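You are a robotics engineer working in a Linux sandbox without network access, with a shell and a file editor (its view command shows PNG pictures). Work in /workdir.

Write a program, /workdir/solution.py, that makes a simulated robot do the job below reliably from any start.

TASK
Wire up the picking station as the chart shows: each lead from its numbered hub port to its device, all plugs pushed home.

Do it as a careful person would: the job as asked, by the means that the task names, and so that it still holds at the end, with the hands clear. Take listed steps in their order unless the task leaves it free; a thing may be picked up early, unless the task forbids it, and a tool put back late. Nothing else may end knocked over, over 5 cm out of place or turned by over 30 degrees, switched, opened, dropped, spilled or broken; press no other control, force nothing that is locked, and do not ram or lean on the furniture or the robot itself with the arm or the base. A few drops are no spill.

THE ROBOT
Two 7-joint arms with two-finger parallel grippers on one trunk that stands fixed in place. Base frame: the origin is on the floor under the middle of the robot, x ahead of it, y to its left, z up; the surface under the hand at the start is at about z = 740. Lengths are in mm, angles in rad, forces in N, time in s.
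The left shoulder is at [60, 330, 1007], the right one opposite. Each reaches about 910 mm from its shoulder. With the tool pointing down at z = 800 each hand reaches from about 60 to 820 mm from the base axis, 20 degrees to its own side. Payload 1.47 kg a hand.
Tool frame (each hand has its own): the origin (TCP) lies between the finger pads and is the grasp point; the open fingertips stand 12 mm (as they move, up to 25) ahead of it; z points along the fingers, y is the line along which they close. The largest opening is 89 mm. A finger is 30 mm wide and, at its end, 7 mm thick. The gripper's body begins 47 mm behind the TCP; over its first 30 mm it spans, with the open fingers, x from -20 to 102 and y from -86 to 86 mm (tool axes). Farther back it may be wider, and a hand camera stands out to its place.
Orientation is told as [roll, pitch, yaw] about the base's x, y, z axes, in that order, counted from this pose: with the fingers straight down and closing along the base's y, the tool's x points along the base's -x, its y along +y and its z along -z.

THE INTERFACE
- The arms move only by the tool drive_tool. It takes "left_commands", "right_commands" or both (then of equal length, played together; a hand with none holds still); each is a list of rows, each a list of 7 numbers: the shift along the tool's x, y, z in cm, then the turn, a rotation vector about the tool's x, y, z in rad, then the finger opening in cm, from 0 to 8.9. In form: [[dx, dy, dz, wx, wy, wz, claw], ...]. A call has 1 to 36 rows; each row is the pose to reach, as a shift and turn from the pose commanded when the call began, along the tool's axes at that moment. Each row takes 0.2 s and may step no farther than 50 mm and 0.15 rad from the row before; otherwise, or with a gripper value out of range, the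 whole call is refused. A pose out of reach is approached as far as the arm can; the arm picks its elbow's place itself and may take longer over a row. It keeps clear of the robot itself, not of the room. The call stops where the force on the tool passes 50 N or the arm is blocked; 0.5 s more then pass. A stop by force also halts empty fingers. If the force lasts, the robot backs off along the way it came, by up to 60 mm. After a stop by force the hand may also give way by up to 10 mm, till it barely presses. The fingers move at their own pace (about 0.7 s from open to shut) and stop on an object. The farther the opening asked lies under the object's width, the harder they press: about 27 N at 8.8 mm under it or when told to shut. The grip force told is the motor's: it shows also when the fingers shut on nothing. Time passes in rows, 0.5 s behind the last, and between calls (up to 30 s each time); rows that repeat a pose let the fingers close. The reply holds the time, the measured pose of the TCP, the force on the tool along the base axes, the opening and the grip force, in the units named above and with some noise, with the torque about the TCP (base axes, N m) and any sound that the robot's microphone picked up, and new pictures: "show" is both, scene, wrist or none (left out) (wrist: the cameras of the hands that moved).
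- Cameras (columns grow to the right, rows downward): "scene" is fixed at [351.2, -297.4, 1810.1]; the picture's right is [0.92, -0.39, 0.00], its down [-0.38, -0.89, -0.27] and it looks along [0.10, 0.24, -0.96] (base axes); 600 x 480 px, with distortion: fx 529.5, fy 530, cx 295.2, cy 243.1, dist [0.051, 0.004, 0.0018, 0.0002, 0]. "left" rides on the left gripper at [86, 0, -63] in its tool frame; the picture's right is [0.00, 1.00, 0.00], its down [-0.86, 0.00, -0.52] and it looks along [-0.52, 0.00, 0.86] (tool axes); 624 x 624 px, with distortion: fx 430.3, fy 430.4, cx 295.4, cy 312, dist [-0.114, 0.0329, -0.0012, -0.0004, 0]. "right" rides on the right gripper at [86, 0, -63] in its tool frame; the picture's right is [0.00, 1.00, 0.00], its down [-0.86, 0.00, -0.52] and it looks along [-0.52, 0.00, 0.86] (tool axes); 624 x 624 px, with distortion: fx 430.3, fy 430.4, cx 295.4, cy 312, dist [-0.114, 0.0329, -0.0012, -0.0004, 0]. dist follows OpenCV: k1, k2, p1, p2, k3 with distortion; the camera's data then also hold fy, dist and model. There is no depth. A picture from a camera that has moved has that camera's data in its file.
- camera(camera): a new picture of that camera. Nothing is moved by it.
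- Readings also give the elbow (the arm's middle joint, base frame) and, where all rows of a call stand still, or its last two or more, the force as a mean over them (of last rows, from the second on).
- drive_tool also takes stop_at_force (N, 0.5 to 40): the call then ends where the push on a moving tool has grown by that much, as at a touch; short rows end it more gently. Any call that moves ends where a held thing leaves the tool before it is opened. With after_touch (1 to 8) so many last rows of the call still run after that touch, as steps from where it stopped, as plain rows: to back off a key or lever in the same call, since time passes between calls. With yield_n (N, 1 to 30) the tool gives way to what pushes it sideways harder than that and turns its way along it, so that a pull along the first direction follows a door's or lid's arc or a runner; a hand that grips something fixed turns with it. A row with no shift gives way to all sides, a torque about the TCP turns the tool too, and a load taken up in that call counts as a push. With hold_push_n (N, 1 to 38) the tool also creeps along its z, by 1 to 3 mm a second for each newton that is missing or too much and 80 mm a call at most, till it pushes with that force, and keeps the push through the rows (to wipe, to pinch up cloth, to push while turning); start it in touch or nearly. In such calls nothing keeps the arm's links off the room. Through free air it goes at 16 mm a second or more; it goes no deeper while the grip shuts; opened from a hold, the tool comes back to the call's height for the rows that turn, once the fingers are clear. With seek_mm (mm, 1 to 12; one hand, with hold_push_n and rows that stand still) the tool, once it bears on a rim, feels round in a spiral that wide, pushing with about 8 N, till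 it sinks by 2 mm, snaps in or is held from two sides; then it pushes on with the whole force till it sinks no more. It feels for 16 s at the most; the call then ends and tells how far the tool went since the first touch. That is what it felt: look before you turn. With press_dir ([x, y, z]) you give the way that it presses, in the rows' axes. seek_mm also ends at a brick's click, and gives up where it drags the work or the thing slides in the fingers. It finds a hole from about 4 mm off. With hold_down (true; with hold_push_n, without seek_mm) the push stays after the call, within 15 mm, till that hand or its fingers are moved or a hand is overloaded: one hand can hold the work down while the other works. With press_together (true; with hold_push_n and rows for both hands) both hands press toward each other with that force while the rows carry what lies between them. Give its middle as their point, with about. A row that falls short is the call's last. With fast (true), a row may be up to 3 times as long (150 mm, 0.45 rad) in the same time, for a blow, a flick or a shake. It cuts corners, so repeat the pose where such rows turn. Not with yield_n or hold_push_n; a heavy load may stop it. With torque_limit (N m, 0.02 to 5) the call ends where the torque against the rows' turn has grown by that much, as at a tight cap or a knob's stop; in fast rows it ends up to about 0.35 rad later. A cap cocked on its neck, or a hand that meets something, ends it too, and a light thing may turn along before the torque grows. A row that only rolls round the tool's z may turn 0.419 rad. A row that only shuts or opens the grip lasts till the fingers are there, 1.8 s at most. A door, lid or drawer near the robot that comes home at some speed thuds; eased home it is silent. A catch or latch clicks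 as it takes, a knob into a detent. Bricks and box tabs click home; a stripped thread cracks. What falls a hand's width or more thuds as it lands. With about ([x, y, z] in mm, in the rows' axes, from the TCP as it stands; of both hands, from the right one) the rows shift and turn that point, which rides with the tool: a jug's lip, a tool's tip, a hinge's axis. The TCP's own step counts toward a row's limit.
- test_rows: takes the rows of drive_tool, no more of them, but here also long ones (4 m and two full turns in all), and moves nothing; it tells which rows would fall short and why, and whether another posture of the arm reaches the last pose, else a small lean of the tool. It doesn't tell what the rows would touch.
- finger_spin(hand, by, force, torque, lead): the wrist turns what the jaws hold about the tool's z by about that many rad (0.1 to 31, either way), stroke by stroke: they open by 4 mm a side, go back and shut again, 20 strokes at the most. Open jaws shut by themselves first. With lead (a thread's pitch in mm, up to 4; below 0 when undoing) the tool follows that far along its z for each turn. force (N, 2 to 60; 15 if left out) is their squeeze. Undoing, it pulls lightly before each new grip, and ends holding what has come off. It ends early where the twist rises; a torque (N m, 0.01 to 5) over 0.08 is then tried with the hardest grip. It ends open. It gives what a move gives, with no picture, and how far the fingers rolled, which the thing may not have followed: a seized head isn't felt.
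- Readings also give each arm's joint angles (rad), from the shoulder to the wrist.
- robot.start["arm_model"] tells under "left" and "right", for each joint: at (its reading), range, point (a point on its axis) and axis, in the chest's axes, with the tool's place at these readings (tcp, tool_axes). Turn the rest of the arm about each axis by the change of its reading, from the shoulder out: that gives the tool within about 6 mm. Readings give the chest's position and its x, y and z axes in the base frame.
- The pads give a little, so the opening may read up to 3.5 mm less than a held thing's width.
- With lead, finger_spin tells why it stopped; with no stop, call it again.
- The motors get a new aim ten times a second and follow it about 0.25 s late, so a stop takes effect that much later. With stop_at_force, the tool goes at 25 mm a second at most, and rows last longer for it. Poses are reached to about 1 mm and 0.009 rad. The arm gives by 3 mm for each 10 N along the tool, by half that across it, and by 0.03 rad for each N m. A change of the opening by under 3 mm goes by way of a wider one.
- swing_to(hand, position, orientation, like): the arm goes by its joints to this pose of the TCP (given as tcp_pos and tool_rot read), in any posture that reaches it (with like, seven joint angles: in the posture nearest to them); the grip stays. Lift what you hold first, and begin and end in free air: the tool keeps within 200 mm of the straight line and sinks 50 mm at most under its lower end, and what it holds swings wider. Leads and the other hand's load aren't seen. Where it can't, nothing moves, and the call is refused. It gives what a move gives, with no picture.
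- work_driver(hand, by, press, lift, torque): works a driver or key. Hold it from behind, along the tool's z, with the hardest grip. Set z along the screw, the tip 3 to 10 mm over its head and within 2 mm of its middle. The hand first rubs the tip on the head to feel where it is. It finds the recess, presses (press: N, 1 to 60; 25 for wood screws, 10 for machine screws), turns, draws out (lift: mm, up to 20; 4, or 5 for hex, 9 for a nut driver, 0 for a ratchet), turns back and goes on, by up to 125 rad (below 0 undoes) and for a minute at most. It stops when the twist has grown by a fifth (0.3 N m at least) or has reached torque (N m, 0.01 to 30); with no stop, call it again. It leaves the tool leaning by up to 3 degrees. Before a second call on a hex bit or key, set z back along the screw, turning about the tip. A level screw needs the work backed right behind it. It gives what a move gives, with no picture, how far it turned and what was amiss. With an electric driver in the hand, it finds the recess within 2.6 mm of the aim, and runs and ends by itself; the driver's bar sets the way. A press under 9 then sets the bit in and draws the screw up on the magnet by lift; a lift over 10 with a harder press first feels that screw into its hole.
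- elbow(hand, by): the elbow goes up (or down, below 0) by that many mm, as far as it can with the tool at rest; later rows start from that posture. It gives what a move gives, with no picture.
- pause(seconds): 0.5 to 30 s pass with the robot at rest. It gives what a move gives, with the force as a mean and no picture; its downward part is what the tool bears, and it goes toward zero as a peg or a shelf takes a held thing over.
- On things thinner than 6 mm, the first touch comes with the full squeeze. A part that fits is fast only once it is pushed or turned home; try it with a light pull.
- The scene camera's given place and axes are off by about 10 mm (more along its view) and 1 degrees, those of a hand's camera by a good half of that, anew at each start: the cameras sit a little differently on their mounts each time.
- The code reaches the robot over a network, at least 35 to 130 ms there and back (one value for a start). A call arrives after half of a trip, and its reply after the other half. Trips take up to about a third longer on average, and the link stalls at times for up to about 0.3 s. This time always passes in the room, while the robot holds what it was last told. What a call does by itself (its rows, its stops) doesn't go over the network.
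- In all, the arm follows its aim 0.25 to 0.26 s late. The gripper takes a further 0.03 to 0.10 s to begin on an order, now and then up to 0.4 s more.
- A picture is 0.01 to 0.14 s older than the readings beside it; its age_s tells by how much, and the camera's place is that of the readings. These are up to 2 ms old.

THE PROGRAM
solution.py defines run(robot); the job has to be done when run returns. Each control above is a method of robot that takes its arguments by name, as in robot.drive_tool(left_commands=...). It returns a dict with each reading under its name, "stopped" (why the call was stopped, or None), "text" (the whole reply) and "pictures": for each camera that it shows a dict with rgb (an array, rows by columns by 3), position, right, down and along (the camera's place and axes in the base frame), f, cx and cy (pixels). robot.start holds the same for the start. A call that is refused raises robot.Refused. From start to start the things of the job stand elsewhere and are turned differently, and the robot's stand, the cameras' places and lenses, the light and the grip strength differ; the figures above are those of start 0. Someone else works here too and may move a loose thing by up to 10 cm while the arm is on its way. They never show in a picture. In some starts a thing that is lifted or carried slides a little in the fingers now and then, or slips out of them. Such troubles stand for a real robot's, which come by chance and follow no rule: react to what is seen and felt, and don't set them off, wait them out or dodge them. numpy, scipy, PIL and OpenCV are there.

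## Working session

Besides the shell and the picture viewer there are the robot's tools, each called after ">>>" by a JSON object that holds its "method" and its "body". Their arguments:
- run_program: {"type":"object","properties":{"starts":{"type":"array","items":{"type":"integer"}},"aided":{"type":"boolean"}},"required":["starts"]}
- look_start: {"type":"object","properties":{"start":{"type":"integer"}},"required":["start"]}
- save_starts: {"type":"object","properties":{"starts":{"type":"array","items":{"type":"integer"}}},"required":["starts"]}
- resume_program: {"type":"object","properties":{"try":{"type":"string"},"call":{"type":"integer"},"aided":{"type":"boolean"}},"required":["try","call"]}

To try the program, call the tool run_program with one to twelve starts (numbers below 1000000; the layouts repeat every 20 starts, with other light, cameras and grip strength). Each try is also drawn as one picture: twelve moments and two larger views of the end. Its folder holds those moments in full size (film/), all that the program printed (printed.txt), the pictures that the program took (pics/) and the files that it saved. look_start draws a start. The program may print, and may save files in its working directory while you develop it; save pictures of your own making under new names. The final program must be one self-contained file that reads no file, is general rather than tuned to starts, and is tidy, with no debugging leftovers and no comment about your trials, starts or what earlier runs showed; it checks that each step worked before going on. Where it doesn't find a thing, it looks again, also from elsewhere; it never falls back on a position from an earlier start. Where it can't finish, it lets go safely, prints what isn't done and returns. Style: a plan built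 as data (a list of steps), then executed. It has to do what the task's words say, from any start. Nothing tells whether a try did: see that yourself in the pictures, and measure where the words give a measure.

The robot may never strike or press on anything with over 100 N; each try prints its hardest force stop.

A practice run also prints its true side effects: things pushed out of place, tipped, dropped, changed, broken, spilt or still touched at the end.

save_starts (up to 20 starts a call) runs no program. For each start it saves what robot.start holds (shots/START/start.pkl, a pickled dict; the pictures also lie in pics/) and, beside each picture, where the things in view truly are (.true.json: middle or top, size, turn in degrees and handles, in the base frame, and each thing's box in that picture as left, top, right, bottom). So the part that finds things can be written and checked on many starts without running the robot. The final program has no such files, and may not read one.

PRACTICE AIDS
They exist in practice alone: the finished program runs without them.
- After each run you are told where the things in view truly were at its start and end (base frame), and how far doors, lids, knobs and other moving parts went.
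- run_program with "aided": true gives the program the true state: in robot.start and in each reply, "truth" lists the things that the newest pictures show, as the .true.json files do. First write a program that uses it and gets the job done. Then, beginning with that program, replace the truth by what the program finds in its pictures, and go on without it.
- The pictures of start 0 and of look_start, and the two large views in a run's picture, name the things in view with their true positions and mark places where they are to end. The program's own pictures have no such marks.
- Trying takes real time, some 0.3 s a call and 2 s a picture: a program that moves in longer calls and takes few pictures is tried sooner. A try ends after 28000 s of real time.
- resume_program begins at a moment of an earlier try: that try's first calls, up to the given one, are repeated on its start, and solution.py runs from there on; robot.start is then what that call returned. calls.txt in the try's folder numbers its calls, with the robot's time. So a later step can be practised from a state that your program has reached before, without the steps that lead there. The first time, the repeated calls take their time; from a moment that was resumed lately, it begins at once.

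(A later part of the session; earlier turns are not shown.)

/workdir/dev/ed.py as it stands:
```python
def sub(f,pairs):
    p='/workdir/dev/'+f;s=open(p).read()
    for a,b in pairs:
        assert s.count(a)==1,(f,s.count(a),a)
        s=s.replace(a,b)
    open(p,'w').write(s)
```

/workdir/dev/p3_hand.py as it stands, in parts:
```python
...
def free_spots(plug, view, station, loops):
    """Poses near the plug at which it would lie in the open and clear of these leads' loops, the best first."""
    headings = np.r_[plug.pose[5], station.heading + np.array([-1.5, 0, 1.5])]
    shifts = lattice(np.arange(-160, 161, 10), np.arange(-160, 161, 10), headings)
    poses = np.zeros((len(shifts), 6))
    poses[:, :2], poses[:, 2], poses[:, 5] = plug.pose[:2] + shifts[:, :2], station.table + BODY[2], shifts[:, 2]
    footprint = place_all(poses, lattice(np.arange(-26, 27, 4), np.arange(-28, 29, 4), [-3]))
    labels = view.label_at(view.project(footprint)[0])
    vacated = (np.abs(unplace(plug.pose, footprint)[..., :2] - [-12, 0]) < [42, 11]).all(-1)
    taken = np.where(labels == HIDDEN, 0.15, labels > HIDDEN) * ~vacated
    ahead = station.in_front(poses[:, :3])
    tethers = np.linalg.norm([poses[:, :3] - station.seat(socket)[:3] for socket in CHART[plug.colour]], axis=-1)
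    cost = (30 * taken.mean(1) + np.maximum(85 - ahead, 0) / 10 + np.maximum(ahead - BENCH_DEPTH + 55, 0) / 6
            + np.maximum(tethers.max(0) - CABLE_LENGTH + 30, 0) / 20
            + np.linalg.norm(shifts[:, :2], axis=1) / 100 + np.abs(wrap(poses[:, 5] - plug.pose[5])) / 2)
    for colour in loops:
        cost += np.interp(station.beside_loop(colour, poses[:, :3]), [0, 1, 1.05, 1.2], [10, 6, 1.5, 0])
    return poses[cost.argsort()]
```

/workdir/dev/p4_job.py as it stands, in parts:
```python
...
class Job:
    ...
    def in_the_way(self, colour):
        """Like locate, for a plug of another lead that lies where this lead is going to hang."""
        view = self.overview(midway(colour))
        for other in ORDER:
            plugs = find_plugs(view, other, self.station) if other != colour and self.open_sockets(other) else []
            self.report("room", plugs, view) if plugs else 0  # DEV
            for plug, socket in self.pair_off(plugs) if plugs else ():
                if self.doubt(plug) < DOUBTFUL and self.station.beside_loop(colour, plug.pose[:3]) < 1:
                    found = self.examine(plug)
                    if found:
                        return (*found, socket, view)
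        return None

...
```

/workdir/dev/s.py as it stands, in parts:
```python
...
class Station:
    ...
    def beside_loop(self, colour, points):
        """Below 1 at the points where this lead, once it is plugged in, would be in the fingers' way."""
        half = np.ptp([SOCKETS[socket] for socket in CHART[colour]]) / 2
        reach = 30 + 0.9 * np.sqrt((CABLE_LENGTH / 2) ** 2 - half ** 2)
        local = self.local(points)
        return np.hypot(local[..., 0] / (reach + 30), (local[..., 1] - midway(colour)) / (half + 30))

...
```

```bash
cd /workdir/dev; cat p2_see.py p5_dev.py build.py lg.sh tr.py; ls /workdir /workdir/runs 2>/dev/null | head -80
```

```text
# ---------------------------------------------------------------- pictures

class View:
    """A hand camera's picture, with the error of the camera's mount taken out."""

    def __init__(self, picture, mount=np.zeros(6)):
        self.picture = picture
        self.rgb = picture["rgb"]
        axes = np.stack([picture["right"], picture["down"], picture["along"]], 1)
        self.eye = picture["position"] + axes @ mount[:3]
        self.axes = axes @ Rotation.from_rotvec(mount[3:]).as_matrix()
        self.focal = np.array([picture["f"], picture.get("fy", picture["f"])])
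        self.centre = np.array([picture["cx"], picture["cy"]])
        self.lens = np.asarray(picture.get("dist", np.zeros(5)), float)
        self.labels = None
        self.distances = {}

    def distort(self, x, y):
        k1, k2, p1, p2, k3 = self.lens
        r2 = x * x + y * y
        radial = 1 + r2 * (k1 + r2 * (k2 + r2 * k3))
        return np.stack([x * radial + 2 * p1 * x * y + p2 * (r2 + 2 * x * x),
                         y * radial + 2 * p2 * x * y + p1 * (r2 + 2 * y * y)], -1)

    def project(self, points):
        """Pixel (column, row) and mm per pixel of each point."""
        local = (points - self.eye) @ self.axes
        depth = np.maximum(local[..., 2], 1.0)
        pixels = self.distort(local[..., 0] / depth, local[..., 1] / depth) * self.focal + self.centre
        return pixels, depth / self.focal[0]

    def rays(self, pixels):
        seen = (np.asarray(pixels, float) - self.centre) / self.focal
        flat = seen.copy()
        for _ in range(8):
            flat += seen - self.distort(flat[..., 0], flat[..., 1])
        return np.concatenate([flat, np.ones_like(flat[..., :1])], -1) @ self.axes.T

    def on_level(self, pixels, z):
        rays = self.rays(pixels)
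        return self.eye + rays * (z - self.eye[2]) / np.minimum(rays[..., 2:], -1e-3)

    def label_at(self, pixels):
        rows, columns = self.labels.shape
        column, row = np.rint(pixels[..., 0]), np.rint(pixels[..., 1])
        inside = (column >= 0) & (column < columns) & (row >= 0) & (row < rows)
        found = self.labels[np.clip(row, 0, rows - 1).astype(int), np.clip(column, 0, columns - 1).astype(int)]
        return np.where(inside, found, HIDDEN)

    def hull(self, points):
        """A mask of the pixels that the points' convex hull covers."""
        mask = np.zeros(self.rgb.shape[:2], np.uint8)
        pixels = np.clip(self.project(points)[0], -2000, 2000)
        cv2.fillConvexPoly(mask, cv2.convexHull(np.rint(pixels).astype(np.int32)), 1)
        return mask > 0

    def classify(self, station):
        """Label each pixel as bare table, a lead's colour, or hidden by something else."""
        rows, columns = self.rgb.shape[:2]
        rgb = cv2.GaussianBlur(self.rgb.astype(np.float32), (0, 0), 0.7)
        grid = np.stack(np.meshgrid(np.arange(1.5, columns, 4), np.arange(1.5, rows, 4)), -1)
        ground = self.on_level(grid, station.table + BODY[2])
        ahead = station.in_front(ground)
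        bench = (ahead > 0) & (np.linalg.norm(ground - station.pose[:3], axis=-1) < 800)
        bench &= ~station.hides(ground, self.eye)
        small = cv2.resize(rgb, bench.shape[::-1], interpolation=cv2.INTER_AREA)
        sample = small[bench & (ahead < BENCH_DEPTH)]
        if len(sample) < 200:
            sample = small.reshape(-1, 3)
        grey = np.median(sample[sample.mean(1) > 0.55 * np.percentile(sample.mean(1), 80)], 0)

        rgb /= grey
        hue, saturation, value = cv2.split(cv2.cvtColor(rgb, cv2.COLOR_RGB2HSV))
        bench = cv2.resize(bench.astype(np.uint8), (columns, rows), interpolation=cv2.INTER_NEAREST) > 0
        neutral = bench & (saturation < 0.22) & (value > 0.4)
        brightness = rgb.mean(-1)
        relative = brightness / table_brightness(brightness, neutral)
        self.labels = np.where(bench & (value > 0.4) & (saturation < 0.3), BARE, HIDDEN).astype(np.uint8)
        self.labels[neutral & (relative > 1.2)] = LABEL["white"]
        for colour, (first, last, least) in HUES.items():
            own = ((hue - first) % 360 < last - first) & (saturation > least) & (value > 0.33)
            if colour == "blue":  # the hub is a duller blue
                own &= bench | (saturation > 0.5)
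            self.labels[own] = LABEL[colour]
        return self

    def hide(self, points, colour):
        self.labels[self.hull(points) & (self.labels == LABEL[colour])] = HIDDEN
        self.distances.pop(colour, None)

    def probe(self, points, colour):
        """How far outside this colour's patches each point appears (mm), and the label there."""
        if colour not in self.distances:
            own = (self.labels == LABEL[colour]).astype(np.uint8)
            outside = cv2.distanceTransform(1 - own, cv2.DIST_L2, 5)
            inside = cv2.distanceTransform(own, cv2.DIST_L2, 5)
            signed = np.where(own > 0, 0.5 - inside, np.minimum(outside, 200) - 0.5)
            self.distances[colour] = cv2.GaussianBlur(signed.astype(np.float32), (0, 0), 0.8)
        pixels, scale = self.project(points)
        distance = ndimage.map_coordinates(
            self.distances[colour], [pixels[..., 1], pixels[..., 0]], order=1, mode="nearest")
        return distance * scale, self.label_at(pixels)


def table_brightness(brightness, neutral):
    """The bare table's brightness around each pixel, with the white lead left out."""
    size = (brightness.shape[1] // 4, brightness.shape[0] // 4)
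    small = cv2.resize(brightness, size, interpolation=cv2.INTER_AREA)
    usable = cv2.resize(neutral.astype(np.float32), size, interpolation=cv2.INTER_AREA) > 0.99
    level = np.ones_like(small)
    for sigma in (20, 10, 7):
        weight = (usable & (small < 1.17 * level)).astype(np.float32)
        level = (cv2.GaussianBlur(small * weight, (0, 0), sigma) + 0.01 * level) / (
            cv2.GaussianBlur(weight, (0, 0), sigma) + 0.01)
    window = np.ones((23, 23), np.uint8)
    darkest = cv2.erode(np.where(usable, small, 9).astype(np.float32), window)
    level = np.maximum(level, cv2.dilate(np.where(darkest < 9, darkest, 0).astype(np.float32), window))
    return cv2.resize(level, brightness.shape[::-1], interpolation=cv2.INTER_LINEAR)


# ---------------------------------------------------------------- finding the station

def dark_holes(rgb):
    """The middle pixels of the dark spots that a light plate surrounds."""
    grey = cv2.GaussianBlur(rgb.astype(np.float32).mean(2), (0, 0), 0.6)
    rows, columns = grey.shape
    found = []
    for threshold in (22, 30, 40, 52, 66, 82, 100, 120, 145):
        count, blobs, stats, centres = cv2.connectedComponentsWithStats((grey < threshold).astype(np.uint8))
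        for i in range(1, count):
            x, y, w, h, area = stats[i]
            compact = area >= max(3, 0.5 * w * h) and max(w, h) <= min(70, 3.8 * min(w, h))
            if not compact or min(x, y, columns - x - w, rows - y - h) < 8:
                continue
            if any(np.hypot(*(centres[i] - other)) < max(w, h) / 2 + 1 for other in found):
                continue
            window = np.s_[y - 8:y + h + 8, x - 8:x + w + 8]
            patch, blob = grey[window], blobs[window] == i
            away = cv2.distanceTransform((~blob).astype(np.uint8), cv2.DIST_L2, 3)
            rim = min(6.0, max(2.5, 0.25 * min(w, h) + 1.5))
            ring = patch[(away > rim) & (away <= rim + 1.5)]
            dark, light = np.percentile(patch[blob], 20), np.median(ring)
            if np.percentile(ring, 5) < 0.8 * light or light < max(1.8 * dark, dark + 25):
                continue
            weight = np.clip(2 * (light - patch) / (light - dark) - 0.5, 0, 1) * (away <= rim)
            found.append(np.array(ndimage.center_of_mass(weight))[::-1] + [x - 8, y - 8])
    return np.reshape(found, (-1, 2))


def recognise_station(view):
    """Match the row of sockets in a picture from afar: (sockets matched, station)."""
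    points = view.on_level(dark_holes(view.rgb), TABLE_LEVEL + SOCKET_HEIGHT)[:, :2]
    points = points[np.linalg.norm(points - view.eye[:2], axis=1) < 900]
    lefts = np.array(list(SOCKETS.values()), float)
    best, station = 0.0, None
        length = np.linalg.norm(a - b)
        if length < 130 or a[1] - b[1] < 0.8 * length:
            continue
        for i, j in zip(*np.nonzero(np.abs((lefts[:, None] - lefts) / length - 1) < 0.06)):
            leftward = (a - b) / (lefts[i] - lefts[j])
            middle = a - lefts[i] * leftward
            gaps = np.linalg.norm((middle + lefts[:, None] * leftward)[:, None] - points, axis=-1).min(1)
            score = np.maximum(1 - (gaps / 7) ** 2, 0).sum()
            if score > best:
                best = score
                station = Station(*middle, TABLE_LEVEL, np.arctan2(-leftward[0], leftward[1]))
    return best, station


def match_holes(view, pixels, station, within):
    """Pairs of a socket's index and the pixel of its hole."""
    rays = view.rays(pixels)
    ahead = (station.pose[:3] - view.eye) @ station.inward / np.maximum(rays @ station.inward, 1e-3)
    points = view.eye + rays * ahead[:, None]
    pairs = []
    for index, hole in enumerate(station.holes()):
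        gaps = np.linalg.norm(points - hole, axis=1)
        if len(gaps) and gaps.min() < within:
            pairs.append((index, pixels[gaps.argmin()]))
    return pairs


def adjust(station, mounts, sightings, leeway, wobble=0.0):
    """Fit the station's place on the table and both cameras' mounts to the holes seen.

    A sighting is (side, picture, pairs); leeway is that of the table's level, and
    wobble that of each picture's pose, as a share of a mount's.
    Returns the station, the mounts and the usual error in pixels.
    """
    sides = list(mounts)
    slack = np.array([6, 6, 6, 0.012, 0.012, 0.012])
    noise = 0.1 if wobble else 0.5  # pixels

    def unpack(x):
        shifts = x[4:].reshape(-1, 6) * slack
        return Station(*x[:4]), dict(zip(sides, shifts)), shifts[len(sides):] * wobble

    def errors(x):
        fitted, fitted_mounts, wobbles = unpack(x)
        holes = fitted.holes()
        return np.concatenate([
            (View(picture, fitted_mounts[side] + shift).project(holes[[i for i, _ in pairs]])[0]
             - [pixel for _, pixel in pairs]).ravel()
            for (side, picture, pairs), shift in itertools.zip_longest(sightings, wobbles, fillvalue=0)])

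    def residuals(x):
        return np.r_[errors(x) / noise, x[4:], (x[2] - station.table) / leeway]

    x = np.concatenate([station.pose[[0, 1, 2, 5]], *(mounts[side] / slack for side in sides),
                        np.zeros(6 * len(sightings) if wobble else 0)])
    for loss in ("soft_l1", "cauchy"):
        x = least_squares(residuals, x, loss=loss, f_scale=2, x_scale="jac", max_nfev=30).x
    return (*unpack(x)[:2], np.median(np.abs(errors(x))))


# ---------------------------------------------------------------- finding plugs

def body_edges():
    """Points along the body's twelve edges, with the normals of the two faces at each."""
    points, first, second = [], [], []
    unit = np.eye(3)
    for along, count in enumerate((7, 5, 3)):
        b, c = [axis for axis in range(3) if axis != along]
        for sign_b, sign_c, t in itertools.product((-1, 1), (-1, 1), np.linspace(-0.85, 0.85, count)):
            points.append((t * unit[along] + sign_b * unit[b] + sign_c * unit[c]) * (BODY - ROUNDING))
            first.append(sign_b * unit[b])
            second.append(sign_c * unit[c])
    return np.array(points), np.array(first), np.array(second)


EDGE_POINTS, EDGE_FIRST, EDGE_SECOND = body_edges()
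BOOT_AXIS = lattice([-16.0, -18.0, -20.0, -22.0, -23.5, -27.0], [0], [0])
BOOT_RADII = np.array([3.3, 3.05, 2.8, 2.55, 2.35, 2.0])
CORE_POINTS = np.r_[lattice([-11, -4, 4, 11], [-4.5, 0, 4.5], [5.5]), BOOT_AXIS]
BODY_CORNERS = lattice((-1, 1), (-1, 1), (-1, 1)) * BODY


def outline(poses, view, colour):
    """For plugs at these poses: points on the outline in the plug's frame, and which of them show."""
    rotations = turn(poses[:, 3:])
    eyes = np.einsum("ni,nij->nj", view.eye - poses[:, :3], rotations)[:, None]
    sight = eyes - EDGE_POINTS
    a, b = (sight * EDGE_FIRST).sum(-1), (sight * EDGE_SECOND).sum(-1)
    if colour == "white":  # only the faces that look upward are brighter than the table
        a, b = (np.where(rotations[:, 2] @ normals.T > 0.5, facing, np.minimum(facing, -0.7 * np.abs(other)))
                for normals, facing, other in ((EDGE_FIRST, a, b), (EDGE_SECOND, b, a)))
    outward = np.abs(b)[..., None] * EDGE_FIRST + np.abs(a)[..., None] * EDGE_SECOND
    outward /= np.hypot(a, b)[..., None] + 1e-9
    body = EDGE_POINTS + ROUNDING * outward
    length, width, height = TIPS[colour]
    tip = np.array([BODY[0] + length + 0.5, width / 2 + 0.7, height / 2 + 0.7])
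    body_shows = ((a * b < 0)
                  & ~crosses_box(body, sight, np.array([-50, -4.2, -4.2]), np.array([-BODY[0], 4.2, 4.2]), -1, 1)
                  & ~crosses_box(body, sight, np.array([BODY[0], -tip[1], -tip[2]]), tip))
    across = np.cross([1, 0, 0], eyes)
    across /= np.linalg.norm(across, axis=-1, keepdims=True)
    boot = np.concatenate([BOOT_AXIS + sign * BOOT_RADII[:, None] * across for sign in (-1, 1)], 1)
    boot_shows = ~crosses_box(boot, eyes - boot, -BODY - 0.7, BODY + 0.7, -1, 1)
    return np.concatenate([body, boot], 1), np.concatenate([body_shows, boot_shows], 1)


def place_all(poses, points):
    return poses[:, None, :3] + points @ turn(poses[:, 3:]).transpose(0, 2, 1)


def misfit(poses, views, colour, limit=2.0):
    """From 0, where a plug at the pose explains the pictures, to 1."""
    poses = np.atleast_2d(poses)
    total = np.zeros(len(poses))
    for view in views:
        points, shows = outline(poses, view, colour)
        distance, label = view.probe(place_all(poses, points), colour)
        covered = (label != BARE) & (label != LABEL[colour])
        edge = np.minimum(np.abs(distance) / limit, np.where(covered, 0.55, np.where(distance < 0, 0.8, 1)))
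        label = view.probe(place_all(poses, CORE_POINTS), colour)[1]
        core = np.where(label == LABEL[colour], 0, np.where(label == BARE, 1, 0.55))
        total += 0.7 * (edge * shows).sum(1) / np.maximum(shows.sum(1), 1) + 0.3 * core.mean(1)
    return total / len(views)


def refine(pose, views, colour, spread, frame=np.zeros(6)):
    """Pull the plug's outline onto the colour's edges. pose is in frame; spread is each number's leeway."""
    spread = np.asarray(spread, float)
    steps = np.r_[np.zeros((1, 6)), np.diag([0.2, 0.2, 0.2, 0.02, 0.015, 0.015])]
    start = np.array(pose, float)
    change = np.zeros(6)  # in units of spread
    for scale in (3.0, 3.0, 2.0, 2.0, 1.5, 1.2, 1.0, 0.8, 0.8, 0.8):
        tried = start + change * spread + steps
        rotations = turn(frame[3:]) @ turn(tried[:, 3:])
        tried = np.c_[place(frame, tried[:, :3]), Rotation.from_matrix(rotations).as_euler("xyz")]
        normal, gradient = np.eye(6), change.copy()
        for view in views:
            points, shows = outline(tried[:1], view, colour)
            distance, label = view.probe(place_all(tried, points[shows]), colour)
            usable = (label[0] == BARE) | (label[0] == LABEL[colour]) | (distance[0] < 0.5 * scale)
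            weight = usable / (1 + (distance[0] / scale) ** 2) ** 2 / 0.6 ** 2
            slope = (distance[1:] - distance[0]) * (spread / np.diag(steps[1:]))[:, None]
            normal += (slope * weight) @ slope.T
            gradient += (slope * weight) @ distance[0]
        change -= np.linalg.solve(normal, gradient)
    return start + change * spread


FLAT = (20, 20, 0, 0, 0, 1.0)  # leeway of a plug that lies flat on the table
LOOSE = (20, 20, 6, 0.25, 0.15, 1.0)


@dataclass
class Plug:
    colour: str
    pose: np.ndarray
    misfit: float

    def gap(self, point):
        return np.linalg.norm(self.pose[:2] - point[:2])


def distinct(fits, worst):
    """The best two fits that are not of the same plug."""
    plugs = []
    for plug in sorted(fits, key=lambda fit: fit.misfit):
        if plug.misfit < worst and all(plug.gap(other.pose) > 13.5 for other in plugs):
            plugs.append(plug)
    return plugs[:2]


def find_plugs(view, colour, station, near=None, within=np.inf):
    """Up to two plugs of this colour that lie on the table, the best match first."""
    level = station.table + BODY[2]
    own = view.labels == LABEL[colour]
    solid = own | ((view.labels > HIDDEN) & (view.labels != LABEL["white"]))
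    thickness = cv2.distanceTransform(solid.astype(np.uint8), cv2.DIST_L2, 5)
    rows, columns = np.nonzero(own & (thickness > 2.5))
    centres = view.on_level(np.c_[columns, rows], level)
    local = station.local(centres)
    thickness = thickness[rows, columns] * view.project(centres)[1]
    keep = ((thickness > 4.6) & (thickness < 22) & (local[:, 0] < -6) & (local[:, 0] > -BENCH_DEPTH - 60)
            & (np.abs(local[:, 1]) < 650))
    if near is not None:
        keep &= np.linalg.norm(centres[:, :2] - near[:2], axis=1) < within
    spots = np.unique(np.rint(centres[keep, :2] / 3), axis=0) * 3
    if not len(spots):
        return []
    spots = spots[::len(spots) // 400 + 1]
    headings = np.arange(24) * np.pi / 12
    poses = np.zeros((len(spots) * len(headings), 6))
    poses[:, :2], poses[:, 2], poses[:, 5] = np.repeat(spots, len(headings), 0), level, np.tile(headings, len(spots))
    rough = misfit(poses, [view], colour, limit=4.0)

    fits = []
    while len(fits) < 8 and rough.min() < 0.6:
        start = poses[rough.argmin()]
        pose = refine(start, [view], colour, FLAT)
        fits.append(Plug(colour, pose, misfit(pose, [view], colour)[0]))
        alike = (np.linalg.norm(poses[:, :2] - start[:2], axis=1) < 9) & (np.abs(wrap(poses[:, 5] - start[5])) < 1)
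        rough[alike] = 1
    return distinct(fits, 0.5)


def measure_plug(plug, views, station):
    """Fit a plug to several pictures: flat on the table, unless a tilted pose is clearly better."""
    flat = np.r_[plug.pose[:2], station.table + BODY[2], 0, 0, plug.pose[5]]
    flat = refine(flat, views, plug.colour, FLAT)
    best = Plug(plug.colour, flat, misfit(flat, views, plug.colour)[0])
    bar = best.misfit - 0.04
    if best.misfit < 0.13:
        return best
    for up, roll in ((0, 0), (2, -0.6), (2, 0.6), (2, np.pi / 2), (9, 0), (20, 0)):
        pose = refine(flat + [0, 0, up, roll, 0, 0], views, plug.colour, LOOSE)
        sunk = station.table - (place(pose, BODY_CORNERS)[:, 2].min() + 0.5)
        pose = lifted(pose, max(sunk, 0))
        pose[3] = wrap(2 * pose[3]) / 2
        score = misfit(pose, views, plug.colour)[0]
        if score < bar:
            best, bar = Plug(plug.colour, pose, score), score
    return best


def measure_plugs(views, colour, station, near):
    """The plugs of this colour near a place, as all the close views show them."""
    guesses = sorted((guess for view in views for guess in find_plugs(view, colour, station, near, 70)),
                     key=lambda guess: guess.misfit)
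    fits = []
    for guess in guesses:
        if not any(guess.gap(fit.pose) < 4 and abs(wrap(guess.pose[5] - fit.pose[5])) < 0.3 for fit in fits):
            fits.append(measure_plug(guess, views, station))
    return distinct(fits, 0.42)


def sticks_out(view, colour, seat):
    """How far a plug stands out from its seat, going by its rear edge; None if it does not show there."""
    outs = np.arange(-3, 12, 0.25)
    rear = lattice(-BODY[0] - outs, np.arange(-12, 13), [BODY[2] - 0.4])

    def width(ahead):
        labels = view.label_at(view.project(place(seat, rear + [ahead, 0, 0]))[0])
        return (labels == LABEL[colour]).reshape(len(outs), -1).sum(1)

    drop = np.mean([width(step) - width(-step) for step in (0.25, 0.75, 1.5, 3)], 0)
    return outs[drop.argmax()] if drop.max() > 5 else None




# ---- development only
import time as _time, json as _json
np.set_printoptions(precision=2, suppress=True, linewidth=220)
CALLS = [0]; LAST = [-1]
class Recorder:
    def __init__(self, robot):
        self.r = robot; self.start = robot.start; self.Refused = robot.Refused; self.t = robot.start["time_s"]; self.f = open("trace.txt", "w")
    def __getattr__(self, name):
        def call(**kw):
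            rep = getattr(self.r, name)(**kw); CALLS[0] += 1; self.t = rep.get("time_s", self.t)
            odd = [l for l in rep["text"].split("\n") if "reach" in l or "left the" in l or "slip" in l or "blocked" in l or "passes" in l or "over 50" in l]
            if odd: print("   !", CALLS[0], odd)
            if rep.get("heard"): print("   heard", CALLS[0], rep["heard"])
            side = "left" if "left_commands" in kw or kw.get("hand") == "left" or kw.get("camera") == "left" else "right"
            self.f.write(_json.dumps(dict(n=CALLS[0], name=name, side=side, rows=len(kw.get(side + "_commands", [])), opt={k: v for k, v in kw.items() if "commands" not in k},
                t=self.t, stopped=rep.get("stopped"), **{k[len(side) + 1:]: v for k, v in rep.items() if k.startswith(side + "_")}), default=lambda a: np.asarray(a).tolist()) + "\n"); self.f.flush()
            return rep
        return call
def dev_step(job, name, arguments):
    if name not in ("wire", "make_room") or job.open_sockets(arguments[0]): print(f"== {name} {arguments} call {CALLS[0]} t {job.robot.t}")
    LAST[0] = CALLS[0]
    if job.station is not None:
        with open("states.txt", "a") as f:
            f.write(_json.dumps(dict(call=CALLS[0], step=[name, list(arguments)], station=[*job.station.pose[:3], job.station.heading], seated=job.seated, last_left=job.last_left, begun=list(job.begun), laid={c: [s.tolist(), k] for c, (s, k) in job.laid.items()},
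                hands=[dict(mount=h.mount.tolist(), yaw=h.pose[5], opening=h.opening) for h in job.hands])) + "\n")
def dev_plan(job, plan):
    if RESUME:
        job.station = Station(*RESUME["station"]); job.seated = RESUME["seated"]; job.last_left = RESUME["last_left"]; CALLS[0] = RESUME["call"]; job.begun = set(RESUME["begun"]); job.laid = {c: (np.array(s), k) for c, (s, k) in RESUME["laid"].items()}
        for h, s in zip(job.hands, RESUME["hands"]):
            h.mount = np.array(s["mount"]); h.opening = s["opening"]
        plan = plan[[[p.name, list(p.arguments)] for p in plan].index(RESUME["step"]):]
    return plan[:STEPS] if STEPS else plan
"""build.py final | dev [steps [run call]]"""
import sys,json,glob
src=''.join(open(f'/workdir/dev/{p}').read() for p in ('p1_model.py','p2_see.py','p3_hand.py','p4_job.py'))
if sys.argv[1]=='final':
    out='\n'.join(l for l in src.split('\n') if not l.endswith('# DEV'))
    while '\n\n\n\n' in out: out=out.replace('\n\n\n\n','\n\n\n')
else:
    steps=int(sys.argv[2]) if len(sys.argv)>2 else 0
    res=None
    if len(sys.argv)>3:
        d=glob.glob(f'/workdir/runs/{sys.argv[3]}*')[0]
        res=[s for s in map(json.loads,open(d+'/states.txt')) if s['call']==int(sys.argv[4])][-1]
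        print(d,res['step'])
    out=src+open('/workdir/dev/p5_dev.py').read()+f'STEPS = {steps}\nRESUME = {res!r}\n'
    open('/workdir/dev/s.py','w').write(out)
open('/workdir/solution.py','w').write(out)
#!/bin/bash
# compact log
grep -v "heard .* snap" /workdir/runs/$1*/printed.txt | awk '!(($1=="grip") && $0==p){print} {p=$0}' | sed -E 's/ \[[-0-9., e]+, [-0-9., e]+\]$//; s/stopped in row 3 \((left|right) hand\): //; s/; the commanded pose.*//; s/r0.00p0.00//g; s/, 6.5\]/]/g; s/  +/ /g; s/hand out of reach, approached as far as the arm can: //' | cut -c1-${2:-190}
"""tr.py RUN first last : trace lines;  pic(run,n) gives the picture of call n"""
import sys,json,glob,os,numpy as np
from PIL import Image
def rundir(r): return sorted(glob.glob(f'/workdir/runs/{r}*'))[0]
def trace(r): return [json.loads(l) for l in open(rundir(r)+'/trace.txt')]
def files(r):
    T=[t for t in trace(r) if t['name']=='camera' or t['opt'].get('show') in('wrist',)]
    F=[f for f in sorted(glob.glob(rundir(r)+'/pics/*.png'),key=lambda f:int(os.path.basename(f).split('_')[0])) if not os.path.basename(f).startswith('000') and 'scene' not in f]
    F=F[len(F)-len(T):] if len(F)>len(T) else F
    return {t['n']:f for t,f in zip(T,F)}
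def pic(f):
    j=json.load(open(f[:-4]+'.json'))
    j={k:(np.array(v) if isinstance(v,list) else v) for k,v in j.items()}
    j['rgb']=np.array(Image.open(f).convert('RGB'));return j
def states(r): return [json.loads(l) for l in open(rundir(r)+'/states.txt')]
if __name__=='__main__':
    if sys.argv[1]=='pics':
        F=files(sys.argv[2]);ns=[int(a) for a in sys.argv[4:]];size=int(sys.argv[3])
        import mont
        ns=[min(F,key=lambda k:abs(k-n)) for n in ns]
        mont.mont([Image.open(F[n]).convert('RGB').rotate(180).resize((size,size),Image.LANCZOS) for n in ns],'/workdir/v/a.png',min(len(ns),max(1,1900//size)),ns)
    else:
      for t in trace(sys.argv[1]):
        if int(sys.argv[2])<=t['n']<=int(sys.argv[3]): print(t['n'],t['side'][0],t['rows'],t['t'],t.get('tcp_pos'),t.get('tool_rot'),'F',t.get('force'),'T',t.get('wrist_torque'),'w',t.get('width'),'el',t.get('elbow'),{k:v for k,v in t['opt'].items() if v!='none'},(t['stopped'] or '')[:60])
/workdir:
dev
pics
runs
shots
solution.py
start0
v

/workdir/runs:
002_start0
003_start0
004_start0
005_start0
006_start0
007_start10
007_start3
007_start6
007_start7
008_start0
009_start1
009_start6
010_start1
011_start1
012_start6
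013_start23
013_start25
013_start30
013_start38
```

```bash
cd /workdir/dev; python3 - <<'E'
from ed import sub
sub('p4_job.py',[("self.station.beside_loop(colour, plug.pose[:3]) < 1:","self.station.beside_loop(colour, plug.pose[:3]) < 1.1:")])
sub('p3_hand.py',[("[0, 1, 1.05, 1.2], [10, 6, 1.5, 0]","[0, 1.1, 1.15, 1.3], [10, 6, 1.5, 0]")])
E
python3 build.py dev; python3 -c "import s"
```

```text
(no output)
```

>>> {"method": "run_program", "body": {"starts": [43,45,58]}}

```text
start 43: the program ran to its end; ended at 806 s after 366 calls; force stops 0; side effects: none; picture: runs/014_start43/film.png
truly, at the start (base frame, mm): blue lead middle [436.0, 346.0, 744.0]; blue plug middle [364.0, 249.0, 747.0], turned 152.0 degrees; blue plug middle [405.0, 229.0, 746.0], turned 155.0 degrees; red lead middle [489.0, 405.0, 742.0]; red plug middle [499.0, 282.0, 746.0], turned -164.0 degrees; red plug middle [541.0, 299.0, 746.0], turned -163.0 degrees; green lead middle [360.0, 182.0, 742.0]; green plug middle [331.0, 63.0, 746.0], turned 177.0 degrees; green plug middle [375.0, 61.0, 746.0], turned 177.0 degrees; orange lead middle [504.0, 25.0, 742.0]; orange plug middle [534.0, 142.0, 746.0], turned -25.0 degrees; orange plug middle [574.0, 124.0, 746.0], turned -25.0 degrees; white lead middle [393.0, -187.0, 742.0]; white plug middle [346.0, -73.0, 746.0], turned 12.0 degrees; white plug middle [389.0, -63.0, 746.0], turned 12.0 degrees; yellow lead middle [430.0, -295.0, 743.0]
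truly, at the end (base frame, mm): blue lead middle [511.0, 279.0, 771.0]; blue plug middle [580.0, 119.0, 786.0], turned -91.0 degrees; blue plug middle [580.0, 435.0, 785.0], turned -90.0 degrees; red lead middle [473.0, 257.0, 759.0]; red plug middle [581.0, 165.0, 785.0], turned -90.0 degrees; red plug middle [581.0, 345.0, 785.0], turned -91.0 degrees; green lead middle [471.0, 165.0, 764.0]; green plug middle [583.0, 73.0, 785.0], turned -90.0 degrees; green plug middle [582.0, 255.0, 785.0], turned -90.0 degrees; orange lead middle [484.0, -91.0, 767.0]; orange plug middle [580.0, -19.0, 785.0], turned -89.0 degrees; white lead middle [485.0, -109.0, 774.0]; white plug middle [583.0, 27.0, 785.0], turned -90.0 degrees; yellow lead middle [488.0, -200.0, 763.0]; yellow plug middle [581.0, -65.0, 785.0], turned -90.0 degrees; masking tape middle [585.0, -730.0, 752.0], turned -90.0 degrees
0.    -3.14] [ 0.52  0.15 -1.55 -0.01] perp -0.7 [0.28] [0.24]
   heard 299 snap
  pushed [-0.43 -0.54 -0.2   0.   -0.01 -0.  ] [-0.4 -0.7 -0.2] snap True
  overview #302 gr[-262.7, 14.6, 6.5]r0.00p0.00h-101m0.19
  close #305 gr[-262.0, 14.3, 6.5]r0.00p0.00h-99m0.13
  grip HUB 3 left sides -6.5 27.0 [333.89  71.24 767.74   0.     0.     1.41] 1.0 2.69 True
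  gripped [-0.39 -0.24  0.16  0.   -0.01  0.01] 16.9 [-0.02  0.13 -0.24]
  in hand 311 [ -6.35 -21.11  -0.01   3.14] [ 0.28 -0.14 -1.34  0.  ] perp -0.7 [0.2] [0.15]
  in hand 316 [ -6.35 -21.11  -0.01   3.14] [-0.85 -0.03 -0.84  0.02] perp -1.2 [0.38] [0.34]
   heard 317 snap
  pushed [-0.27 -0.55  0.    0.   -0.01 -0.  ] [-2.8  0.7  0.3] snap True
== make_room ('white',) call 319 t 689.0
== wire ('white',) call 321 t 696.3
  overview #322 wh[-236.2, -65.8, 6.5]r0.00p0.00h101m0.14 wh[-269.2, -96.1, 6.5]r0.00p0.00h99m0.17
  close #325 wh[-236.3, -65.7, 6.5]r0.00p0.00h102m0.08 wh[-269.1, -95.9, 6.5]r0.00p0.00h99m0.10
  grip FORCE SENSOR right sides -6.5 27.0 [359.94 -21.77 767.74   0.     0.    -1.36] 1.18 2.69 True
  gripped [-0.14  0.57  0.16  0.   -0.    0.  ] 16.6 [ 0.05  0.19 -0.08]
  in hand 333 [ -5.96 -21.15  -0.     3.14] [-0.   -0.07 -0.84  0.13] perp -0.6 [0.35] [0.27]
  in hand 338 [ -5.96 -21.15  -0.     3.14] [ 1.22 -0.03  0.78 -0.04] perp 1.4 [0.68] [0.59]
   heard 339 snap
  pushed [ 1.37 -0.39  0.1  -0.   -0.   -0.  ] [-0.7 -0.3 -1.1] snap True
  overview #342 wh[-268.9, -95.9, 6.5]r0.00p0.00h103m0.19
  close #345 wh[-269.0, -96.0, 6.5]r0.00p0.00h104m0.10
  grip HUB 4 right sides -6.5 27.0 [327.44 -51.72 767.74   0.     0.    -1.32] 1.03 2.89 True
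  gripped [-0.04 -0.68  0.06 -0.   -0.   -0.  ] 17.1 [0.09 0.13 0.17]
  in hand 352 [ -7.21 -21.04  -0.    -3.14] [-0.38 -0.05 -1.08  0.08] perp -1.0 [0.39] [0.33]
  in hand 356 [ -7.21 -21.04  -0.    -3.14] [ 0.59 -0.04  0.64  0.02] perp 0.9 [0.69] [0.65]
   heard 357 snap
  pushed [ 1.67 -0.31 -0.1   0.01 -0.01 -0.  ] [-1.2 -0.2  0.3] snap True
== inspect () call 359 t 784.9
  inspect GRIPPER DRIVE -0.2 361
  inspect BIN CAMERA -0.2 361
  inspect ARM LINK -0.2 361
  inspect HUB 1 -0.2 362
  inspect HUB 2 0.0 362
  inspect HUB 3 -0.2 362
  inspect HUB 6 0.0 364
  inspect HUB 5 0.0 364
  inspect HUB 4 0.0 364
  inspect SIGNAL LAMP 0.0 365
  inspect WRIST CAMERA 0.0 365
  inspect FORCE SENSOR 0.0 365
== inspect () call 365 t 803.1
== inspect () call 365 t 803.1
== inspect () call 365 t 803.1
== park () call 365 t 803.1
== end () call 366 t 805.5

start 45: the program ran to its end; ended at 943 s after 419 calls; force stops 0; side effects: none; picture: runs/014_start45/film.png
truly, at the start (base frame, mm): blue lead middle [365.0, 232.0, 743.0]; blue plug middle [318.0, 119.0, 746.0], turned 169.0 degrees; blue plug middle [361.0, 114.0, 746.0], turned 172.0 degrees; red lead middle [417.0, 298.0, 743.0]; red plug middle [435.0, 179.0, 747.0], turned -162.0 degrees; red plug middle [454.0, 186.0, 746.0], turned -170.0 degrees; green lead middle [323.0, 16.0, 742.0]; green plug middle [312.0, -105.0, 746.0], turned -179.0 degrees; green plug middle [344.0, -104.0, 746.0], turned 174.0 degrees; orange lead middle [422.0, -56.0, 742.0]; orange plug middle [460.0, 58.0, 746.0], turned -29.0 degrees; orange plug middle [498.0, 37.0, 746.0], turned -29.0 degrees; white lead middle [345.0, -362.0, 742.0]; white plug middle [292.0, -251.0, 746.0], turned 15.0 degrees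; white plug middle [335.0, -239.0, 746.0], turned 15.0 degrees; yellow lead middle [505.0, -426.0, 742.0]
truly, at the end (base frame, mm): blue lead middle [475.0, 178.0, 780.0]; blue plug middle [530.0, 19.0, 785.0], turned -91.0 degrees; blue plug middle [530.0, 334.0, 785.0], turned -88.0 degrees; red lead middle [462.0, 162.0, 772.0]; red plug middle [531.0, 65.0, 785.0], turned -91.0 degrees; red plug middle [530.0, 244.0, 785.0], turned -88.0 degrees; green lead middle [421.0, 61.0, 765.0]; green plug middle [532.0, -27.0, 785.0], turned -90.0 degrees; green plug middle [532.0, 155.0, 784.0], turned -90.0 degrees; orange lead middle [435.0, -193.0, 766.0]; orange plug middle [530.0, -119.0, 785.0], turned -90.0 degrees; orange plug middle [531.0, -255.0, 785.0], turned -90.0 degrees; white lead middle [436.0, -211.0, 770.0]; white plug middle [533.0, -73.0, 785.0], turned -90.0 degrees; white plug middle [533.0, -345.0, 785.0], turned -90.0 degrees; yellow lead middle [436.0, -300.0, 767.0]
  0.      0.      3.14] [ 0.4  -0.53 -0.69  2.08 -0.33  1.49 -0.19]
  overview #352 gr[-231.0, -51.8, 6.5]r0.00p0.00h-100m0.19
  close #355 gr[-230.7, -51.8, 6.5]r0.00p0.00h-99m0.11
  grip HUB 3 right sides -6.5 27.0 [314.99 -94.64 767.57   0.     0.     1.42] 0.9 2.52 True
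  gripped [ 0.21  0.34  0.63  0.    0.   -0.  ] 16.8 [-0.05  0.11  0.19]
  in hand 363 [ -6.86 -21.63  -0.    -3.14] [ 0.76 -0.02 -1.61  0.02] perp -0.6 [0.11] [0.08]
  in hand 368 [ -6.86 -21.63  -0.    -3.14] [-2.08 -0.06 -2.5  -0.08] perp -3.2 [0.57] [0.53]
   heard 369 snap
  pushed [-0.75 -0.1  -0.    0.   -0.02  0.  ] [ 0.5 -1.4  0.3] snap True
== make_room ('white',) call 371 t 827.3
== wire ('white',) call 372 t 829.5
  overview #373 wh[-140.1, -228.7, 6.5]r0.00p0.00h78m0.10 wh[-251.1, -201.1, 6.5]r0.00p0.00h104m0.17
  close #376 wh[-140.7, -229.2, 6.5]r0.00p0.00h80m0.09
  grip FORCE SENSOR right sides -6.5 27.0 [ 402.62 -285.05  770.37    0.      0.     -1.75] 1.04 2.36 True
  gripped [-0.52 -0.35 -0.87 -0.    0.    0.  ] 17.2 [0.24 0.12 0.26]
  in hand 384 [ -6.85 -22.96   0.     3.14] [-1.23 -0.35 -0.98  0.18] perp -1.5 [0.32] [0.2]
  in hand 388 [ -6.85 -22.96   0.     3.14] [ 0.53 -0.11  0.07 -0.06] perp 0.4 [0.57] [0.5]
   heard 389 snap
  pushed [ 2.49 -0.65 -0.2   0.   -0.01 -0.  ] [-2.4  0.4  0.4] snap True
  overview #392 wh[-251.3, -201.5, 6.5]r0.00p0.00h103m0.18
  close #395 wh[-251.7, -201.2, 6.5]r0.00p0.00h104m0.13
  grip HUB 4 right sides -6.5 27.0 [ 294.41 -257.01  767.57    0.      0.     -1.32] 1.1 2.63 True
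  swing right [ 382.8  -505.8  1081.6    -0.      0.01   -3.14] [-2.23  0.86  2.24  2.04 -0.64  1.69  0.13]
  gripped [ 0.49 -0.39 -0.37  0.01 -0.01 -0.  ] 17.0 [ 0.5  -0.19 -0.24]
  in hand 405 [ -7.14 -20.58  -0.01  -3.14] [-0.64 -0.11 -1.87  0.17] perp -1.8 [0.42] [0.31]
  in hand 409 [ -7.14 -20.58  -0.01  -3.14] [1.48 0.   1.58 0.03] perp 2.1 [0.59] [0.61]
   heard 410 snap
  pushed [ 2.35 -0.19  0.1   0.   -0.   -0.  ] [-1.3 -0.1  0.3] snap True
== inspect () call 412 t 921.4
  inspect GRIPPER DRIVE -0.5 414
  inspect BIN CAMERA -0.8 414
  inspect ARM LINK -1.0 414
  inspect HUB 1 -0.8 415
  inspect HUB 2 -1.0 415
  inspect HUB 3 -1.0 415
  inspect HUB 6 -0.2 417
  inspect HUB 5 -0.5 417
  inspect HUB 4 -0.2 417
  inspect SIGNAL LAMP -1.0 418
  inspect WRIST CAMERA -0.8 418
  inspect FORCE SENSOR -0.8 418
== inspect () call 418 t 941.0
== inspect () call 418 t 941.0
== inspect () call 418 t 941.0
== park () call 418 t 941.0
== end () call 419 t 943.1

start 58: the program ran to its end; ended at 822 s after 362 calls; force stops 0; side effects: none; picture: runs/014_start58/film.png
truly, at the start (base frame, mm): blue lead middle [360.0, 263.0, 742.0]; blue plug middle [336.0, 144.0, 746.0], turned 179.0 degrees; blue plug middle [380.0, 144.0, 746.0], turned 179.0 degrees; red lead middle [558.0, 286.0, 742.0]; red plug middle [501.0, 184.0, 746.0], turned 152.0 degrees; red plug middle [540.0, 164.0, 746.0], turned 152.0 degrees; green lead middle [356.0, -43.0, 742.0]; green plug middle [379.0, -163.0, 746.0], turned -159.0 degrees; green plug middle [420.0, -148.0, 746.0], turned -159.0 degrees; orange lead middle [460.0, -45.0, 742.0]; orange plug middle [461.0, 76.0, 746.0], turned -11.0 degrees; orange plug middle [504.0, 67.0, 746.0], turned -11.0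 degrees; white lead middle [443.0, -513.0, 742.0]; white plug middle [381.0, -407.0, 746.0], turned 20.0 degrees; white plug middle [422.0, -392.0, 746.0], turned 20.0 degrees; yellow lead middle [453.0, -434.0, 745.0]
truly, at the end (base frame, mm): blue lead middle [500.0, 127.0, 771.0]; blue plug middle [580.0, -31.0, 785.0], turned -90.0 degrees; blue plug middle [580.0, 285.0, 785.0], turned -90.0 degrees; red lead middle [472.0, 99.0, 761.0]; red plug middle [581.0, 195.0, 785.0], turned -90.0 degrees; green lead middle [471.0, 16.0, 764.0]; green plug middle [582.0, 105.0, 785.0], turned -90.0 degrees; orange lead middle [534.0, -303.0, 779.0]; orange plug middle [580.0, -171.0, 785.0], turned -82.0 degrees; white lead middle [536.0, -273.0, 783.0]; white plug middle [583.0, -395.0, 785.0], turned -90.0 degrees; yellow lead middle [488.0, -352.0, 763.0]; yellow plug middle [581.0, -215.0, 785.0], turned -90.0 degrees; yellow plug middle [581.0, -485.0, 785.0], turned -90.0 degrees
-0.07  0.35  0.89 -0.03] perp 0.6 [0.36] [0.29]
  lay aside at [-222.48 -247.76    6.5 ] 1.9989557042528152 0
  overview #299 wh[-219.7, -248.6, 6.5]r0.00p0.00h111m0.16 wh[-240.9, -273.8, 6.5]r0.00p0.00h94m0.18
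  close #302 wh[-241.3, -273.6, 6.5]r0.00p0.00h96m0.08 wh[-220.7, -248.5, 6.5]r0.00p0.00h113m0.08
  grip HUB 4 right sides -6.5 27.0 [ 350.11 -383.72  771.64    0.2     0.17   -1.46] 1.82 3.44 True
  gripped [ 0.19  0.02 -0.14 -0.   -0.   -0.  ] 17.9 [-0.03 -0.19 -0.04]
  in hand 310 [ -6.46 -26.78   0.17  -3.14] [-0.67  0.23 -0.78  0.14] perp -1.0 [0.27] [0.16]
  in hand 314 [ -6.46 -26.78   0.17  -3.14] [ 0.37 -0.04  0.25  0.09] perp 0.4 [0.56] [0.52]
  pushed [-10.86  -1.45  -0.19   0.    -0.01  -0.01] [-1.8 -2.7  0.8] None True
   heard 316 snap
  sought [ 1.44 -1.75  0.51  0.01 -0.05  0.01] [-7.82 -2.38  1.26] snap stopped in row 3 (right hand): it sank and bears again, or is held from two sides; the commanded pose is now the measured one
  overview #319 wh[-252.2, -96.0, 6.5]r0.00p0.00h-178m0.13
  close #322 wh[-254.2, -95.6, 6.5]r0.00p0.00h-179m0.09
  grip FORCE SENSOR right sides -6.5 27.0 [ 344.03 -194.78  768.12    0.      0.17   -3.13] 1.55 7.05 False
  gripped [-0.43 -0.02 -0.22  0.   -0.01 -0.  ] 17.2 [ 0.08  0.12 -0.15]
  in hand 330 [  5.82 -20.59  -0.16   0.  ] [-0.06 -0.13 -0.73  0.02] perp -0.5 [0.5] [0.45]
  lay aside at [-244.21  -65.56    6.5 ] 3.156458829941085 0
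  overview #337 wh[-243.2, -64.9, 6.5]r0.00p0.00h170m0.07
  close #340 wh[-244.5, -65.1, 6.5]r0.00p0.00h169m0.12
  grip FORCE SENSOR right sides -6.5 27.0 [ 357.29 -165.59  767.64    0.      0.     -0.19] 0.88 2.38 True
  gripped [ 0.51 -0.51  0.16  0.    0.    0.  ] 17.3 [ 0.18 -0.08 -0.21]
  in hand 348 [ -7.09 -21.16   0.     3.14] [-0.87  0.08  0.72  0.03] perp -0.1 [0.47] [0.43]
  in hand 352 [ -7.09 -21.16   0.     3.14] [ 0.06 -0.08 -0.5  -0.05] perp -0.3 [0.55] [0.55]
   heard 353 snap
  pushed [-0.16 -0.37 -0.3   0.   -0.01 -0.  ] [-0.4  0.  -0.3] snap True
== inspect () call 355 t 801.6
  inspect GRIPPER DRIVE 0.0 357
  inspect BIN CAMERA -0.2 357
  inspect ARM LINK 0.0 357
  inspect HUB 1 -0.8 359
  inspect HUB 2 -0.8 359
  inspect HUB 3 -0.5 359
  inspect HUB 6 -0.5 360
  inspect HUB 5 0.0 360
  inspect HUB 4 -0.5 360
  inspect SIGNAL LAMP -0.8 361
  inspect WRIST CAMERA -1.0 361
  inspect FORCE SENSOR -0.8 361
== inspect () call 361 t 819.4
== inspect () call 361 t 819.4
== inspect () call 361 t 819.4
== park () call 361 t 819.4
== end () call 362 t 821.7
```

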